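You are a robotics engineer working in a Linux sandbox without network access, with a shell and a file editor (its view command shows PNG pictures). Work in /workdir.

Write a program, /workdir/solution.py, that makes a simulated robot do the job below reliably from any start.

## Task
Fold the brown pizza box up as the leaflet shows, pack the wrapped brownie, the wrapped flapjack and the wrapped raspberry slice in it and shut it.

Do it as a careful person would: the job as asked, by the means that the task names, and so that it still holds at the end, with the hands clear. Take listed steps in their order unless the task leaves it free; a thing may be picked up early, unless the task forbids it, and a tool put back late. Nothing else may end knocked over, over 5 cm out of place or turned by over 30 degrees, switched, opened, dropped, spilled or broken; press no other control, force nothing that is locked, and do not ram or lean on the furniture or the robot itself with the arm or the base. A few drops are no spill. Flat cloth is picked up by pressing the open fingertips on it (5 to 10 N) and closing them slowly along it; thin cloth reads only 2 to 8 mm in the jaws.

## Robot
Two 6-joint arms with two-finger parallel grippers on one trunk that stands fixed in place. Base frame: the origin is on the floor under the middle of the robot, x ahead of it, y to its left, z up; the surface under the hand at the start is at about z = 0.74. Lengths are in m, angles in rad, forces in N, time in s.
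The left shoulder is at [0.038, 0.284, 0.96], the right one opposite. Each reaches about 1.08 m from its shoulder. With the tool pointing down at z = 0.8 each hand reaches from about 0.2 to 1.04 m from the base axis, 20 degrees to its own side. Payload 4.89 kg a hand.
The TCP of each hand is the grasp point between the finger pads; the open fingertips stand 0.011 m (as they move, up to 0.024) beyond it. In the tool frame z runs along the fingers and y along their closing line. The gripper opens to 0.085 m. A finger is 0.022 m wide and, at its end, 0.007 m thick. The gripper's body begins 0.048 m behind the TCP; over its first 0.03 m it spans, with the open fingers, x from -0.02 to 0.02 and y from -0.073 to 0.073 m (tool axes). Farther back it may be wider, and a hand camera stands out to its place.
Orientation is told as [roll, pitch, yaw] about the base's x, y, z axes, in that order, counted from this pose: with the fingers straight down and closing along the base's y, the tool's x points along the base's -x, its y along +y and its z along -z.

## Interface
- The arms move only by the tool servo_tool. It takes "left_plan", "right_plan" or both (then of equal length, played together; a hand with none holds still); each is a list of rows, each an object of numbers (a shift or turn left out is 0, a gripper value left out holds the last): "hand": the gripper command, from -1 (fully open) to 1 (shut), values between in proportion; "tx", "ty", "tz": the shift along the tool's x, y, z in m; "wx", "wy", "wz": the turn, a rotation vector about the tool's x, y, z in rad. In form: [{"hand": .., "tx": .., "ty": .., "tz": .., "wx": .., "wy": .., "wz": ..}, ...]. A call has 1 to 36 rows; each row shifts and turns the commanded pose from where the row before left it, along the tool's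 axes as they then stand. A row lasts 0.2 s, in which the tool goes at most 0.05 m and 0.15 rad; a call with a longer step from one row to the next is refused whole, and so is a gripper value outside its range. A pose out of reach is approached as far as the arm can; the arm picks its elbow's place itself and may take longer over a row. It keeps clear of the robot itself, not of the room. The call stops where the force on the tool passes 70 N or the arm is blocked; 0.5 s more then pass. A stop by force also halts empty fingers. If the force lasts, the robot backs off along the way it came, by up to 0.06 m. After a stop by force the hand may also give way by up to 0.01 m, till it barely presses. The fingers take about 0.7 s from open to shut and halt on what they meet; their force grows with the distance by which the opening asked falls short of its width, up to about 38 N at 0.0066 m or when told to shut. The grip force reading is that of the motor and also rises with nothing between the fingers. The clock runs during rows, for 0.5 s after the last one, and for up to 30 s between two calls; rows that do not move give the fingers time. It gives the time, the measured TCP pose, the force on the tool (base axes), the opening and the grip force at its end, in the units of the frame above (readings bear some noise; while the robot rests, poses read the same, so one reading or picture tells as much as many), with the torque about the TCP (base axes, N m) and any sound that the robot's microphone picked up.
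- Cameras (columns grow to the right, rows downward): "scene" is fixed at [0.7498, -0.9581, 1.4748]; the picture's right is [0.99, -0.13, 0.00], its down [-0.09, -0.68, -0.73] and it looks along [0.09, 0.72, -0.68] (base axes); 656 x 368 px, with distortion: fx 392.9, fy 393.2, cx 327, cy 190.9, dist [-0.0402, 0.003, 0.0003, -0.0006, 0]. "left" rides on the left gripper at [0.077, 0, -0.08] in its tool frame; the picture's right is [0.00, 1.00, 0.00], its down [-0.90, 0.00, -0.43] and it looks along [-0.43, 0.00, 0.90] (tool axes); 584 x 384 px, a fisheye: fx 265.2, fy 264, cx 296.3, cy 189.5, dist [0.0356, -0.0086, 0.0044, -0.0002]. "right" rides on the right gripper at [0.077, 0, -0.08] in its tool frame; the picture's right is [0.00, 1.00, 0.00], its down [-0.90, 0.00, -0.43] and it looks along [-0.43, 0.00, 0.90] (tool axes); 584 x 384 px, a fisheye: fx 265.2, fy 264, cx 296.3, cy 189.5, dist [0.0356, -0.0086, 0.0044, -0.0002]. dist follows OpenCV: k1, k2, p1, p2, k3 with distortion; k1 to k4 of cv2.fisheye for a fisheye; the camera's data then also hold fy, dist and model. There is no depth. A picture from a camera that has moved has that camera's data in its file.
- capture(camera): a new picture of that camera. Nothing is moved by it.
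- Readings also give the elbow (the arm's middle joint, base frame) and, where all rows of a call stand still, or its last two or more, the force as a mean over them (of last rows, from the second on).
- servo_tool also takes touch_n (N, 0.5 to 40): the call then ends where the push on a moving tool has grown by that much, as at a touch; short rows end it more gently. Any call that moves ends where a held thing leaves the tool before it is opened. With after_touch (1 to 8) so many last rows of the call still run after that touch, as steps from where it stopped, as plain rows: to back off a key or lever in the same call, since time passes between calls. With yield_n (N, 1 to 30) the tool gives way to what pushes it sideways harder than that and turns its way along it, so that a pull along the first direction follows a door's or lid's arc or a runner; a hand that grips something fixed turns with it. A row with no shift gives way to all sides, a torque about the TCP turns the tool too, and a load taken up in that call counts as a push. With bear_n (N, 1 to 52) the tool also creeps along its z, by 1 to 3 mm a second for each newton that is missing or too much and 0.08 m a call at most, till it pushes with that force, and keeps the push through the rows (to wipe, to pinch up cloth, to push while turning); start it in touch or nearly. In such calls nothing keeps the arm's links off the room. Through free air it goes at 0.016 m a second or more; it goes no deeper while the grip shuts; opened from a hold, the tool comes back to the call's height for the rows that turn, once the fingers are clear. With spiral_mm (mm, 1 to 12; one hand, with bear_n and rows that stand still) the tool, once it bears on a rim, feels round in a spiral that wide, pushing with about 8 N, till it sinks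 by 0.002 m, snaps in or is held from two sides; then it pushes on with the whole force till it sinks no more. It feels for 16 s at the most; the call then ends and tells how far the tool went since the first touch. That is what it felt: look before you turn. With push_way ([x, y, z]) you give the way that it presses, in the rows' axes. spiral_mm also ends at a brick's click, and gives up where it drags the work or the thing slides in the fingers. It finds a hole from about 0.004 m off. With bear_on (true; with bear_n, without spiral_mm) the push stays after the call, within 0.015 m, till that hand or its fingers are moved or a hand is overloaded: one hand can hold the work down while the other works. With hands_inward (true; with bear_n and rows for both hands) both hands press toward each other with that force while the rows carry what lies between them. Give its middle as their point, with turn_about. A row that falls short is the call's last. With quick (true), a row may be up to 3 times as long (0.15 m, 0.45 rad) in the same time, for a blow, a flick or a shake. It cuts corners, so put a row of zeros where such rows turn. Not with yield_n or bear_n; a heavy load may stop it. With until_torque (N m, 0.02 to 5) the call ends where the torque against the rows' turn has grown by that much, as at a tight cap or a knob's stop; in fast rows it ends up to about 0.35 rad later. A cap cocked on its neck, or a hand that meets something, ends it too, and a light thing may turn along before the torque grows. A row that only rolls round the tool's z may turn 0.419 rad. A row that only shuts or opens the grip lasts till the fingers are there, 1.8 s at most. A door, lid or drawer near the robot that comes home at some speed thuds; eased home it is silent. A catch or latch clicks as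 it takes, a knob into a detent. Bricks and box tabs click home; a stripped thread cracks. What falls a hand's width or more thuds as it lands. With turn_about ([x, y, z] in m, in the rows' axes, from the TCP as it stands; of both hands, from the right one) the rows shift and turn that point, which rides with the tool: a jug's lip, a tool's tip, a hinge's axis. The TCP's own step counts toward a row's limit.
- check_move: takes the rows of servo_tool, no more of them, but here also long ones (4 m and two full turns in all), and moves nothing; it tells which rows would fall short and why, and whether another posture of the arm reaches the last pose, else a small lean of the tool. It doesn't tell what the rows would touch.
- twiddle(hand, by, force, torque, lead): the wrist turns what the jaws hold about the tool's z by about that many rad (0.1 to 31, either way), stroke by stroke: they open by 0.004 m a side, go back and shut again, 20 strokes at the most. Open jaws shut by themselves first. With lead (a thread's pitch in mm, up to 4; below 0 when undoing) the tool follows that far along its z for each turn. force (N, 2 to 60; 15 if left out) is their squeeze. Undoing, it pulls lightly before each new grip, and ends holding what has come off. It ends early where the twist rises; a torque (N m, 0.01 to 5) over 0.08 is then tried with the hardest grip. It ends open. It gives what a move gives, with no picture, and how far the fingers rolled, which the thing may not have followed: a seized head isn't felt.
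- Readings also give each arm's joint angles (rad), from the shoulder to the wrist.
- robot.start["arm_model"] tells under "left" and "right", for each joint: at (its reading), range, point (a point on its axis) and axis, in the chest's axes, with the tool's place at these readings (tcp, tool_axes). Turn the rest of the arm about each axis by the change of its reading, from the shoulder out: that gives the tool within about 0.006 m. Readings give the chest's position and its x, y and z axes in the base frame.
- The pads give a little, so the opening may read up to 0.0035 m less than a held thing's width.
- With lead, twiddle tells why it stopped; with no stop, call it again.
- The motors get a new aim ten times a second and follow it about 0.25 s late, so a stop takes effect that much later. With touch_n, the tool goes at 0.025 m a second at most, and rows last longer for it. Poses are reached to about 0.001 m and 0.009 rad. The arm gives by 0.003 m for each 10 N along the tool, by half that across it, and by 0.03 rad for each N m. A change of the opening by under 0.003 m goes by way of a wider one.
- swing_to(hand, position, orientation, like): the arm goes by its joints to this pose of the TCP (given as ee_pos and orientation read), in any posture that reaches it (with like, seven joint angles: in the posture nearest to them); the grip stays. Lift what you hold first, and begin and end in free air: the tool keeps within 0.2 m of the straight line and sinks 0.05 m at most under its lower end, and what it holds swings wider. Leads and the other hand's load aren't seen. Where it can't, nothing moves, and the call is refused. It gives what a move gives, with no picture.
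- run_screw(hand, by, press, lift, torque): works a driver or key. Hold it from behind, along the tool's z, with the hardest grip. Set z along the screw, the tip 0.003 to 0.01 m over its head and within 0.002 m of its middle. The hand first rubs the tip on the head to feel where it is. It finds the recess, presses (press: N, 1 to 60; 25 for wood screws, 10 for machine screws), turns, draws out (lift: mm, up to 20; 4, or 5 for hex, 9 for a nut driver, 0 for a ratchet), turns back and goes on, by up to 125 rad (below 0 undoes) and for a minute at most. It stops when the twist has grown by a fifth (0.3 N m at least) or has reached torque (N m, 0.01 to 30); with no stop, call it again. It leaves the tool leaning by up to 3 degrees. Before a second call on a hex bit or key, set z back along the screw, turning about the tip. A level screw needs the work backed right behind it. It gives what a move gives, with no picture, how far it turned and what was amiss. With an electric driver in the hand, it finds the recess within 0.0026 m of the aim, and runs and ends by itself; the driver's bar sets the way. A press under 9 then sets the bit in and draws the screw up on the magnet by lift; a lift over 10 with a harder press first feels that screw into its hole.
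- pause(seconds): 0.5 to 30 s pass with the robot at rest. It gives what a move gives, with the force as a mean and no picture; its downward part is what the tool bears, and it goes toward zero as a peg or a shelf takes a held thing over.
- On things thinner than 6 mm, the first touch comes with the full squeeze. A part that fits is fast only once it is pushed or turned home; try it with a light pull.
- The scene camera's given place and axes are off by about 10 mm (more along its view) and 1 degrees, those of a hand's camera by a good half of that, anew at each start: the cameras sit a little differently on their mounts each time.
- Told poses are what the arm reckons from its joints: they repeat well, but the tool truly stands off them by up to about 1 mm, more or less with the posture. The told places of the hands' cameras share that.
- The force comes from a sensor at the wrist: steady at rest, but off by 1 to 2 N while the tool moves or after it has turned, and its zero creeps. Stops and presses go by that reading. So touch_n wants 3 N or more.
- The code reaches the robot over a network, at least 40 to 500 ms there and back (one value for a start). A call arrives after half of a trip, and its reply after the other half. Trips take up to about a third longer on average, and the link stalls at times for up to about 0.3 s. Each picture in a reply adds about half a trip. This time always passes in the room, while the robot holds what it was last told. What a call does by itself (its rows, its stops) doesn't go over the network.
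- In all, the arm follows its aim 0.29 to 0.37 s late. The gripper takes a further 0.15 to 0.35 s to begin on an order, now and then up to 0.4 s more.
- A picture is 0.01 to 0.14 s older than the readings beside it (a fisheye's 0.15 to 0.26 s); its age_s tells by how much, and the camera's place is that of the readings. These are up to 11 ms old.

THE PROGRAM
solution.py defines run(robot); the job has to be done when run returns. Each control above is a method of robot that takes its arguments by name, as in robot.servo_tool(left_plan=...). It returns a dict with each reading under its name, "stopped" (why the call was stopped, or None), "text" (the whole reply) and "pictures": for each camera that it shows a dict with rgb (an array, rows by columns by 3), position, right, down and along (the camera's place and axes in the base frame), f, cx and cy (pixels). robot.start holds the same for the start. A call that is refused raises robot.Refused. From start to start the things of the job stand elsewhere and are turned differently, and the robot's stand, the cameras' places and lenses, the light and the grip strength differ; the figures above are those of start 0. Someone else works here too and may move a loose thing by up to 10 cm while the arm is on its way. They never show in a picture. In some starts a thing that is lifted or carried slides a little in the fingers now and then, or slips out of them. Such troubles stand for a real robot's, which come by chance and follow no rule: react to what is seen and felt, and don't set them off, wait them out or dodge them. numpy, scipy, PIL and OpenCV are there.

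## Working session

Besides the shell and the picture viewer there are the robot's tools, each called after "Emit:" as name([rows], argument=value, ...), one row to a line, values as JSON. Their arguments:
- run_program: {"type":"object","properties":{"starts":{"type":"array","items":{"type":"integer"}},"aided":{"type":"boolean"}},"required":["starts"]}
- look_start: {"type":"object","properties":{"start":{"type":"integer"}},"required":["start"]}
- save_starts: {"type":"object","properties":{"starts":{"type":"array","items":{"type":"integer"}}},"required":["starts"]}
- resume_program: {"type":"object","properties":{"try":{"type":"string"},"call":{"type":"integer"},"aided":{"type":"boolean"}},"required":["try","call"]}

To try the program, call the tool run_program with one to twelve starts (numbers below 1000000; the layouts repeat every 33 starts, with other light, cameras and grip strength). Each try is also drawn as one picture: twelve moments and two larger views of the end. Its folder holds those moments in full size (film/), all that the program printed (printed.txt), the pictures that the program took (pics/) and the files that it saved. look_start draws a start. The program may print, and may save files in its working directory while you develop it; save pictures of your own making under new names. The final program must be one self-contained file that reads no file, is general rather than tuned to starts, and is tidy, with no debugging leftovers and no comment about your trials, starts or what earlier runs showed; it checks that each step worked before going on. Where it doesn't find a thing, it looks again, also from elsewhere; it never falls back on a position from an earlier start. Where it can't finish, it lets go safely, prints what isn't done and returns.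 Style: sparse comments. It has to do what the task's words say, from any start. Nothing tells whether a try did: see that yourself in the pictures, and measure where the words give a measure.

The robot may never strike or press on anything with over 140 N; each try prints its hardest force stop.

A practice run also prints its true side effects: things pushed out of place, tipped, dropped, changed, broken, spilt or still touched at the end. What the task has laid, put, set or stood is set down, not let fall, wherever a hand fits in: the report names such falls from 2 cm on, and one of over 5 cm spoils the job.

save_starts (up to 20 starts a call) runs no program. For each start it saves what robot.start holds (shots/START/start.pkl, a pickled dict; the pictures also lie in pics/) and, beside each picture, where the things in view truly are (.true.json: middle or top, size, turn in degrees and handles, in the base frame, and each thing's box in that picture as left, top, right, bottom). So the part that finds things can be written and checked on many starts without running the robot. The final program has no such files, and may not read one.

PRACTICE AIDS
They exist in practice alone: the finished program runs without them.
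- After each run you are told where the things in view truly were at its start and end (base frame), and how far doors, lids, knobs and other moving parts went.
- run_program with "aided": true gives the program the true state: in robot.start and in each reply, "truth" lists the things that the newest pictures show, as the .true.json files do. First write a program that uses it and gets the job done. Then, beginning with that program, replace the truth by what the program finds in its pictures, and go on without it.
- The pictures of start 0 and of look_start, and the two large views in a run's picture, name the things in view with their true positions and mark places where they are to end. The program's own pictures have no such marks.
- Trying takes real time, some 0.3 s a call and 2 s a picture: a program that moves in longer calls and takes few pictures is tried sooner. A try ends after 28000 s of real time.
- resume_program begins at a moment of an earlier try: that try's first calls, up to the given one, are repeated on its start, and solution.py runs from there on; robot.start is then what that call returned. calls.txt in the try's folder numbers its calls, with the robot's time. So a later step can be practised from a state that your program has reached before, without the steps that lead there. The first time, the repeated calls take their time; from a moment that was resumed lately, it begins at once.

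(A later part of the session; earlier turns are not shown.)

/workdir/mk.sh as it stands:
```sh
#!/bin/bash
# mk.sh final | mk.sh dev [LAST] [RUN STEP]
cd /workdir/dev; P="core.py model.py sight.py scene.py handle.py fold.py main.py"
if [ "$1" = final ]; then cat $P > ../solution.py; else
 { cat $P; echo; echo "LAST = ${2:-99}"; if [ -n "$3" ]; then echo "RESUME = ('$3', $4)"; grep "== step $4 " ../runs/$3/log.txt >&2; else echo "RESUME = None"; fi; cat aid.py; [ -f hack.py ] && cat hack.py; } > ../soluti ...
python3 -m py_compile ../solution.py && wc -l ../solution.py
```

```bash
cd /workdir && ls && ls dev && ./mk.sh final && wc -l solution.py && awk 'length>120' solution.py | wc -l && cp solution.py sol_066.py && grep -n "#" solution.py | head -80
```

```text
__pycache__
build.sh
dev
dev_039
dev_043
geo.py
last.sh
mk.sh
mont.py
ov.py
pics
runs
shots
sol_046.py
sol_056.py
solution.py
start0
tmp
aid.py
core.py
fold.py
handle.py
main.py
model.py
old
scene.py
sight.py
1454 ../solution.py
1454 solution.py
0
253:# The blank in mm, from the middle of its floor: y runs to the front wall, z up from the table.
259:# The least and the most brightness, warmth and redness, as logs relative to the table.
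619:# Where a hand overlooks the table from: x, y, height, and its lean.
768:# Card creeps under dragging fingers, so they go this much farther.
1333:            # Pushed far from its hinge, a lid that is bent so far would catch on the back ears.
```

```bash
cd /workdir && cat dev/handle.py
```

```text
SHOULDER = np.array([0.06, 0.42])
REACH = 0.885
BAR_POINTS = patch(-BAR[:2] / 2, BAR[:2] / 2)
GRIP_HEIGHT = 10.0
# Card creeps under dragging fingers, so they go this much farther.
CREEP = 1.18


def stretch(point):
    """How far out the left arm has to reach."""
    return np.linalg.norm(np.asarray(point)[..., :2] - SHOULDER, axis=-1)


def clearance(tree, points):
    """The least distance in mm from each set of points to those in the tree."""
    return np.minimum(tree.query(points[..., :2], distance_upper_bound=0.06)[0], 0.06).min(-1) / MM


class Handling:
    """Moves the bars with the left hand and slides the box with both."""

    def __init__(self, scene):
        self.scene, self.arms = scene, scene.arms
        self.swept = []

    def obstacles(self, name, poses=(), above=-1.0):
        """The other bars, and what is over that height of the box as it stands and at these poses."""
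        scene = self.scene
        card = card_points(scene.angles)
        parts = [bar.world(BAR_POINTS) for other, bar in scene.bars.items() if other != name]
        parts += [pose.world(card[card[:, 2] > above]) for pose in [scene.box, *poses]]
        return cKDTree(np.vstack(parts + [np.zeros(3)])[:, :2])

    def carry_height(self):
        return 70.0 if self.scene.angles else 38.0

    def best_grasp(self, name):
        """Where along the bar, and how far open, the fingers have most room; None if they have none."""
        bar, tree, best = self.scene.bars[name], self.obstacles(name, above=6), (1.5, None)
        for along in (0, -14, 14, -28, 28) + (-42, 42) * self.in_tray(bar):
            for gap in (64, 56, 50):
                finger = patch((along - 11, gap / 2), (along + 11, gap / 2 + 9), 4)
                room = clearance(tree, bar.world(np.vstack([finger, finger * [1, -1, 1]])))
                score = min(room, (gap - BAR[1]) / 2) - 0.1 * min(abs(along), 30)
                if score > best[0] and stretch(bar.world((along, 0, 0))) < REACH:
                    best = score, (along, gap)
        return best[1]

    def draw(self, name):
        """Press on a bar and slide it to where it can be gripped."""
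        scene, arms = self.scene, self.arms
        bar, tree = scene.bars[name], self.obstacles(name)
        points, best = bar.world(BAR_POINTS), (-np.inf, None)
        for bearing in range(0, 360, 10):
            steps = np.outer(np.arange(0.01, 0.36, 0.01), [*unit(bearing), 0])
            moved = points + steps[:, None]
            room = np.minimum(clearance(tree, moved), scene.table.inset(moved).min(-1))
            tight = np.cumsum(np.maximum(10 - room, 0))
            beyond = np.maximum(stretch(bar.origin + steps) - REACH + 0.03, 0) / MM
            score = np.minimum(room, 25) - 0.5 * tight - beyond - 0.06 * np.linalg.norm(steps, axis=1) / MM
            if score.max() > best[0]:
                best = score.max(), steps[score.argmax()]
        spots = bar.world([(-30, 0, BAR[2]), (0, 0, BAR[2]), (30, 0, BAR[2])])
        spot = spots[np.argmin(stretch(spots) if stretch(bar.origin) > 1.0 else [1, 0, 1])]
        lean = np.interp(stretch(spot), [0.87, 0.97, 1.0, 1.03, 1.05], [0, 20, 30, 40, 46])
        inward = direction(SHOULDER - spot[:2]) % 360
        corner = 11 * np.array([*-unit(inward) * unit(lean)[0] * min(lean / 10, 1), unit(lean)[1]])
        pose = lambda z: Frame(*spot[:2], 0, spot[2]).pose(corner + UP * z, inward, lean * unit(inward))
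        arms.travel("left", pose(45 if scene.angles else 25), scene.air(110))
        if abs(arms.lower("left", pose(-10), 6) - 10) < 8:
            place, axes = arms.aim["left"]
            arms.bear("left", 10, [(place, axes, None)] * 3 + [(place + best[1], axes, None)], step=0.01)
        arms.rise("left", scene.air(110))
        arms.settle("left")
        scene.go("left", *(bar.origin + best[1])[:2] - [0.03, 0], 0.2, (-12, 0))
        if not scene.spot(scene.look("left")[0], [name]):
            scene.find_bars([name])

    def pick(self, name):
        scene, arms = self.scene, self.arms
        for _ in range(8):
            bar, grasp = scene.bars[name], self.best_grasp(name)
            if grasp is None:
                self.draw(name)
                continue
            turn = 180 + wrap(bar.heading, 180) - bar.heading
            arms.travel("left", bar.pose((grasp[0], 0, 85), turn, gap=grasp[1]), scene.air(110))
            view = scene.look("left")[0]
            if not scene.spot(view, [name], bar.origin):
                scene.find_bars([name])
                continue
            scene.spot(view, set(scene.bars) - {name, *scene.packed}, bar.origin)
            grasp = self.best_grasp(name)
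            if grasp is None or bar.apart(scene.bars[name]) > 20:
                continue
            bar, (along, gap) = scene.bars[name], grasp
            turn = bearings(arms.aim["left"][1])[0] - bar.heading
            turn = 180 * round(turn / 180)
            base = CARD if self.in_tray(bar) else 0.0
            arms.travel("left", bar.pose((along, 0, 62 if scene.angles else 34), turn, gap=gap), scene.air(50))
            if arms.lower("left", (*bar.pose((along, 0, base + GRIP_HEIGHT), turn, gap=BAR[1])[:2], gap)) < 4:
                arms.grip("left", 33)
                if arms.width("left") < 35:
                    arms.grip("left", 15)
                if 18 < arms.width("left") < 46:
                    scene.held = name, along * round(np.cos(np.radians(turn - 180))), arms.width("left")
                    return
                arms.grip("left", gap)
            arms.rise("left", scene.air(110))
            arms.settle("left")
        raise Trouble(f"the {name} could not be picked up")

    def in_tray(self, bar):
        return "top" in self.scene.angles and bool(np.all(np.abs(self.scene.box.local(bar.origin)[:2]) < SIDE_X))

    def hand_over(self, place, height):
        """The hand's pose that has the held bar's bottom so high over that place."""
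        _, along, width = self.scene.held
        return *place.pose((along, 0, GRIP_HEIGHT + height), 180, gap=width)[:2], None

    def carry(self, place):
        """Bring the held bar over that place, allowing for how it sits in the fingers."""
        scene, arms = self.scene, self.arms
        for _ in range(3):
            name, along, width = scene.held
            pose = self.hand_over(place, self.carry_height())
            arms.travel("left", pose, pose[0][2])
            if arms.width("left") < width - 3:
                scene.held = None
                raise Trouble(f"the {name} slipped out of the fingers")
            seat = seat_of(scene.look("left")[0], name, *arms.pose("left"))
            if seat is None or abs(seat - along) < 8:
                return
            scene.held = name, seat, width

    def set_down(self, place, gap):
        """Lower the held bar till it stands, and let go."""
        scene, arms = self.scene, self.arms
        name, _, width = scene.held
        short = arms.lower("left", self.hand_over(place, -4), 6) - 4
        if arms.width("left") < width - 3:
            scene.held = None
            raise Trouble(f"the {name} slipped out of the fingers")
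        if short > 16:
            arms.rise("left", self.hand_over(place, self.carry_height())[0][2])
            raise Trouble(f"something is in the way of the {name}")
        arms.grip("left", gap)
        scene.held, scene.bars[name] = None, place
        arms.rise("left", scene.air(110))
        arms.settle("left")

    def put_aside(self):
        """Set the held bar down on a free spot of the table."""
        table, name = self.scene.table, self.scene.held[0]
        tree, best = self.obstacles(name, self.swept), (-np.inf, None)
        spots = grid((table.near + 0.03, 0.0), (0.96, table.end - 0.02), 0.01, table.height).reshape(-1, 3)
        spots = spots[stretch(spots) < REACH - 0.02]
        way = np.linalg.norm((spots - self.arms.pose("left")[0])[:, :2], axis=1) / MM
        for heading in (0, -45, 45, -90):
            points = spots[:, None] + Frame(0, 0, heading, 0).world(patch(-BAR[:2] / 2, BAR[:2] / 2, 12))
            room = np.minimum(np.minimum(clearance(tree, points) - 10, table.inset(points).min(-1)), 25)
            score = room - 0.01 * way + 0.02 * (spots[:, 1] - spots[:, 0]) / MM
            if score.max() > best[0]:
                best = score.max(), Frame(*spots[score.argmax(), :2], heading, table.height)
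        self.carry(best[1])
        self.set_down(best[1], 56)

    def legs(self, goal):
        """The box's poses on its way there. A big turn swings the lid over the robot's side, where there is room,
        with the lid's hinge kept on the table: hanging over, it would catch on the edge."""
        box, near = self.scene.box, self.scene.table.near
        goal = Frame(*goal.origin[:2], box.heading + 270 - (box.heading - 90) % 360, goal.origin[2])
        if abs(goal.heading - box.heading) < 60:
            return [box, goal]
        pivot = near + 0.205, np.interp(near, [0.58, 0.68], [-0.14, 0.0])
        before, after = (Frame(*pivot, pose.heading, goal.origin[2]) for pose in (box, goal))
        return [box, before, after, goal] if box.apart(before) > 22 else [box, after, goal]

    def clear(self, legs):
        """Move the bars out of the way of the box and of the fingers round it; tells whether any was."""
        scene, card, moved = self.scene, card_points(self.scene.angles), False
        self.swept = [a.toward(b, u) for a, b in zip(legs, legs[1:])
                      for u in np.linspace(0, 1, 2 + int(a.apart(b) / 25 + abs(a.heading - b.heading) / 8))]
        trees = [cKDTree(pose.world(card)[:, :2]) for pose in self.swept]
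        loose = [name for name, bar in scene.bars.items() if not self.in_tray(bar)]
        for name in sorted(loose, key=lambda name: stretch(scene.bars[name].origin)):
            room = [clearance(tree, scene.bars[name].world(BAR_POINTS)) for tree in trees]
            if room[-1] < 22 or min(room) < min(10, room[0] - 1):
                scene.park("right")
                self.pick(name)
                self.put_aside()
                moved = True
        return moved

    def presses(self, path):
        """Where the hands can press well inside the flat card all along the path: both far apart, or else one."""
        scene, card = self.scene, card_points(self.scene.angles)
        spots, ring = grid((-110, -330), (111, 180), 22, CARD).reshape(-1, 3), 28 * unit(np.arange(0, 360, 30)).T
        spots = spots[cKDTree(card[card[:, 2] < CARD, :2]).query(spots[:, None, :2] + ring)[0].max(1) < 5]
        tracks = np.stack([pose.world(spots) for pose in path], 1)
        free = (clearance(self.obstacles(None, above=8), tracks[:, :1]) > 28) & (scene.table.inset(tracks).min(1) > 10)
        free &= np.linalg.norm(tracks[:, -1] - tracks[:, 0], axis=1) < 0.14
        left, right = (np.flatnonzero(free & (stretch(tracks * [1, side, 1]).max(1) < 0.895)) for side in (1, -1))
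        cost = 0.1 * np.linalg.norm(spots, axis=1)
        apart = (tracks[left, None, :, 1] - tracks[right, :, 1]).min(-1) / MM
        if apart.max(initial=0) > 110:
            score = np.where(apart > 110, np.minimum(apart, 460) - cost[left, None] - cost[right], -np.inf)
            i, j = np.unravel_index(score.argmax(), score.shape)
            return {"right": spots[right[j]], "left": spots[left[i]]}
        options = [(cost[i], hand, i) for hand, ones in zip(HANDS, (left, right)) for i in ones]
        if not options:
            raise Trouble("no flat card can be reached")
        _, hand, i = min(options)
        return {hand: spots[i]}

    def stage(self, goal):
        """As much of the way as both hands can take the box in one go, and where they press for it."""
        box = self.scene.box
        way = box.apart(goal) + 2.5 * abs(goal.heading - box.heading)
        for share in np.array([1.0, 0.6, 0.3, 1.0]) * 110 / max(way, 110):
            spots = self.presses([box.toward(goal, u) for u in np.linspace(0, CREEP * share, 7)])
            if len(spots) > 1:
                break
        return box.toward(goal, share), spots

    def slide(self, goal):
        """Press on the card with the shut fingers and take it toward that pose."""
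        scene, arms = self.scene, self.arms
        goal, spots = self.stage(goal)

        def tips(hand, box, z):
            spot, side = Frame(*box.world(spots[hand])[:2], 0, box.origin[2]), OUTWARD[hand]
            return spot.pose((0, 0, z), 180 - 90 * side, (0, 15 * side))

        scene.part()
        for hand in spots:
            arms.travel(hand, tips(hand, scene.box, 110), scene.air(110))
        scene.check(20)
        start, low = scene.box, {}
        goal.heading = start.heading + wrap(goal.heading - start.heading)
        for hand in spots:
            arms.follow(hand, [tips(hand, start, 25)])
            low[hand] = arms.lower(hand, tips(hand, start, 0), 5) - 5
            if low[hand] > 5:
                raise Trouble("something is in the way on the box")
        path = [start.toward(goal, CREEP * u) for u in [0, 0, 0, *np.linspace(0, 1, 28), 1, 1]]
        arms.together({hand: [*(tips(hand, box, low[hand]) for box in path), tips(hand, path[-1], 20)]
                       for hand in spots})
        for hand in spots:
            arms.rise(hand, scene.air(110))
        scene.box = Frame(*goal.origin[:2], wrap((goal if len(spots) > 1 else start).heading), goal.origin[2])

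    def arrange(self, y):
        """Bring the box square before the robot, at that y, with room round it."""
        scene = self.scene
        goal = Frame(np.clip(scene.table.near + 0.078, 0.735, 0.755), y, 0, scene.table.height)
        stalls = 0
        for rounds in range(20):
            was, askew = scene.box, abs(scene.box.heading)
            placed = (was.apart(goal) < 22 and was.origin[0] + 0.0025 * askew < 0.778
                      and askew < (4 if rounds and not stalls else 6.5))
            legs = [was] * 2 if placed else self.legs(goal)
            cleared = self.clear(legs)
            if not cleared:
                if placed:
                    return
                self.slide(legs[1])
            scene.find_box()
            stalls += not cleared and was.moved(scene.box) < 5
            if stalls > 2:
                break
        raise Trouble("the box could not be moved into place")

    def pack(self, name):
        scene = self.scene
        scene.watch("right", -200)
        self.pick(name)
        slot = lambda: scene.box.shifted(0, SLOTS[name], CARD)
        self.carry(slot())
        scene.check(30)
        self.carry(slot())
        self.set_down(slot(), 47)
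        self.arms.travel("left", scene.box.pose((0, SLOTS[name], 130), 180, gap=OPEN), scene.air(110))
        if not scene.spot(scene.look("left")[0], [name], scene.box.origin):
            raise Trouble(f"the {name} is not seen in the tray")
        x, y, _ = np.abs(slot().local(scene.bars[name].world(BAR_POINTS))).max(0) - BAR / 2
        if x > 22 or y > 9:
            raise Trouble(f"the {name} lies askew")
        scene.packed.append(name)
```

```bash
cd /workdir && ls -la solution.py sol_066.py && cmp solution.py sol_066.py && grep -n "hack\|truth\|open(" solution.py | head; cat dev/main.py
```

```text
-rw-r--r-- 1 agent agent 69433 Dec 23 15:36 sol_066.py
-rw-r--r-- 1 agent agent 69433 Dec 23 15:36 solution.py


class Job:
    TRAY_Y, LID_Y = -0.065, 0.0

    def __init__(self, robot):
        self.scene = scene = Scene(robot)
        self.arms, self.handling = scene.arms, Handling(scene)
        folding, ends = Folding(scene), (-1, 1)
        self.steps = [
            ("find the blank", None, scene.survey),
            ("find the bars", None, scene.find_bars, list(SLOTS)),
            *[("fold the sides up", self.TRAY_Y, folding.side, sx) for sx in ends],
            *[("turn the ears in", self.TRAY_Y, folding.ear, sx, sy) for sy in ends for sx in ends],
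            ("fold the front wall up", self.TRAY_Y, folding.front),
            ("lock the inner wall", self.TRAY_Y, folding.roll),
            *[("fold the wings up", self.LID_Y, folding.wing, sx) for sx in ends],
            ("fold the flap up", self.LID_Y, folding.flap),
            *[("pack the " + name, self.LID_Y, self.handling.pack, name) for name in SLOTS],
            ("raise the lid", self.LID_Y, folding.lift),
            ("bend the lid over", None, folding.crease),
            ("shut the lid", None, folding.shut)]

    def let_go(self):
        """Put down what is held and lift both hands clear."""
        arms, scene = self.arms, self.scene
        if scene.held:
            self.handling.put_aside()
        for hand in HANDS:
            if 1 < arms.width(hand) < 30:
                arms.grip(hand, 36)
            arms.rise(hand, scene.air(200))
            arms.settle(hand)

    def attempt(self, title, place, step, *args):
        scene = self.scene
        for tries in range(5):
            try:
                if tries:
                    self.let_go()
                    if scene.bars:
                        scene.find_box()
                        scene.find_bars(set(SLOTS) - set(scene.packed))
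                if place is not None:
                    self.handling.arrange(place)
                step(*args)
                return True
            except (Trouble, scene.robot.Refused) as trouble:
                print(f"Could not {title} yet: {trouble}.")
        return False

    def work(self, first=0):
        for index in range(first, len(self.steps)):
            if not self.attempt(*self.steps[index]):
                print("Not done:", ", ".join(dict.fromkeys(step[0] for step in self.steps[index:])) + ".")
                break
        else:
            print("The box is folded, packed and shut.")
        try:
            self.let_go()
            for hand in self.scene.inmost():
                self.scene.go(hand, 0.5, 0.36 * OUTWARD[hand], 0.28)
        except (Trouble, self.scene.robot.Refused) as trouble:
            print(f"The hands are not back: {trouble}.")


def run(robot):
    Job(robot).work()
```

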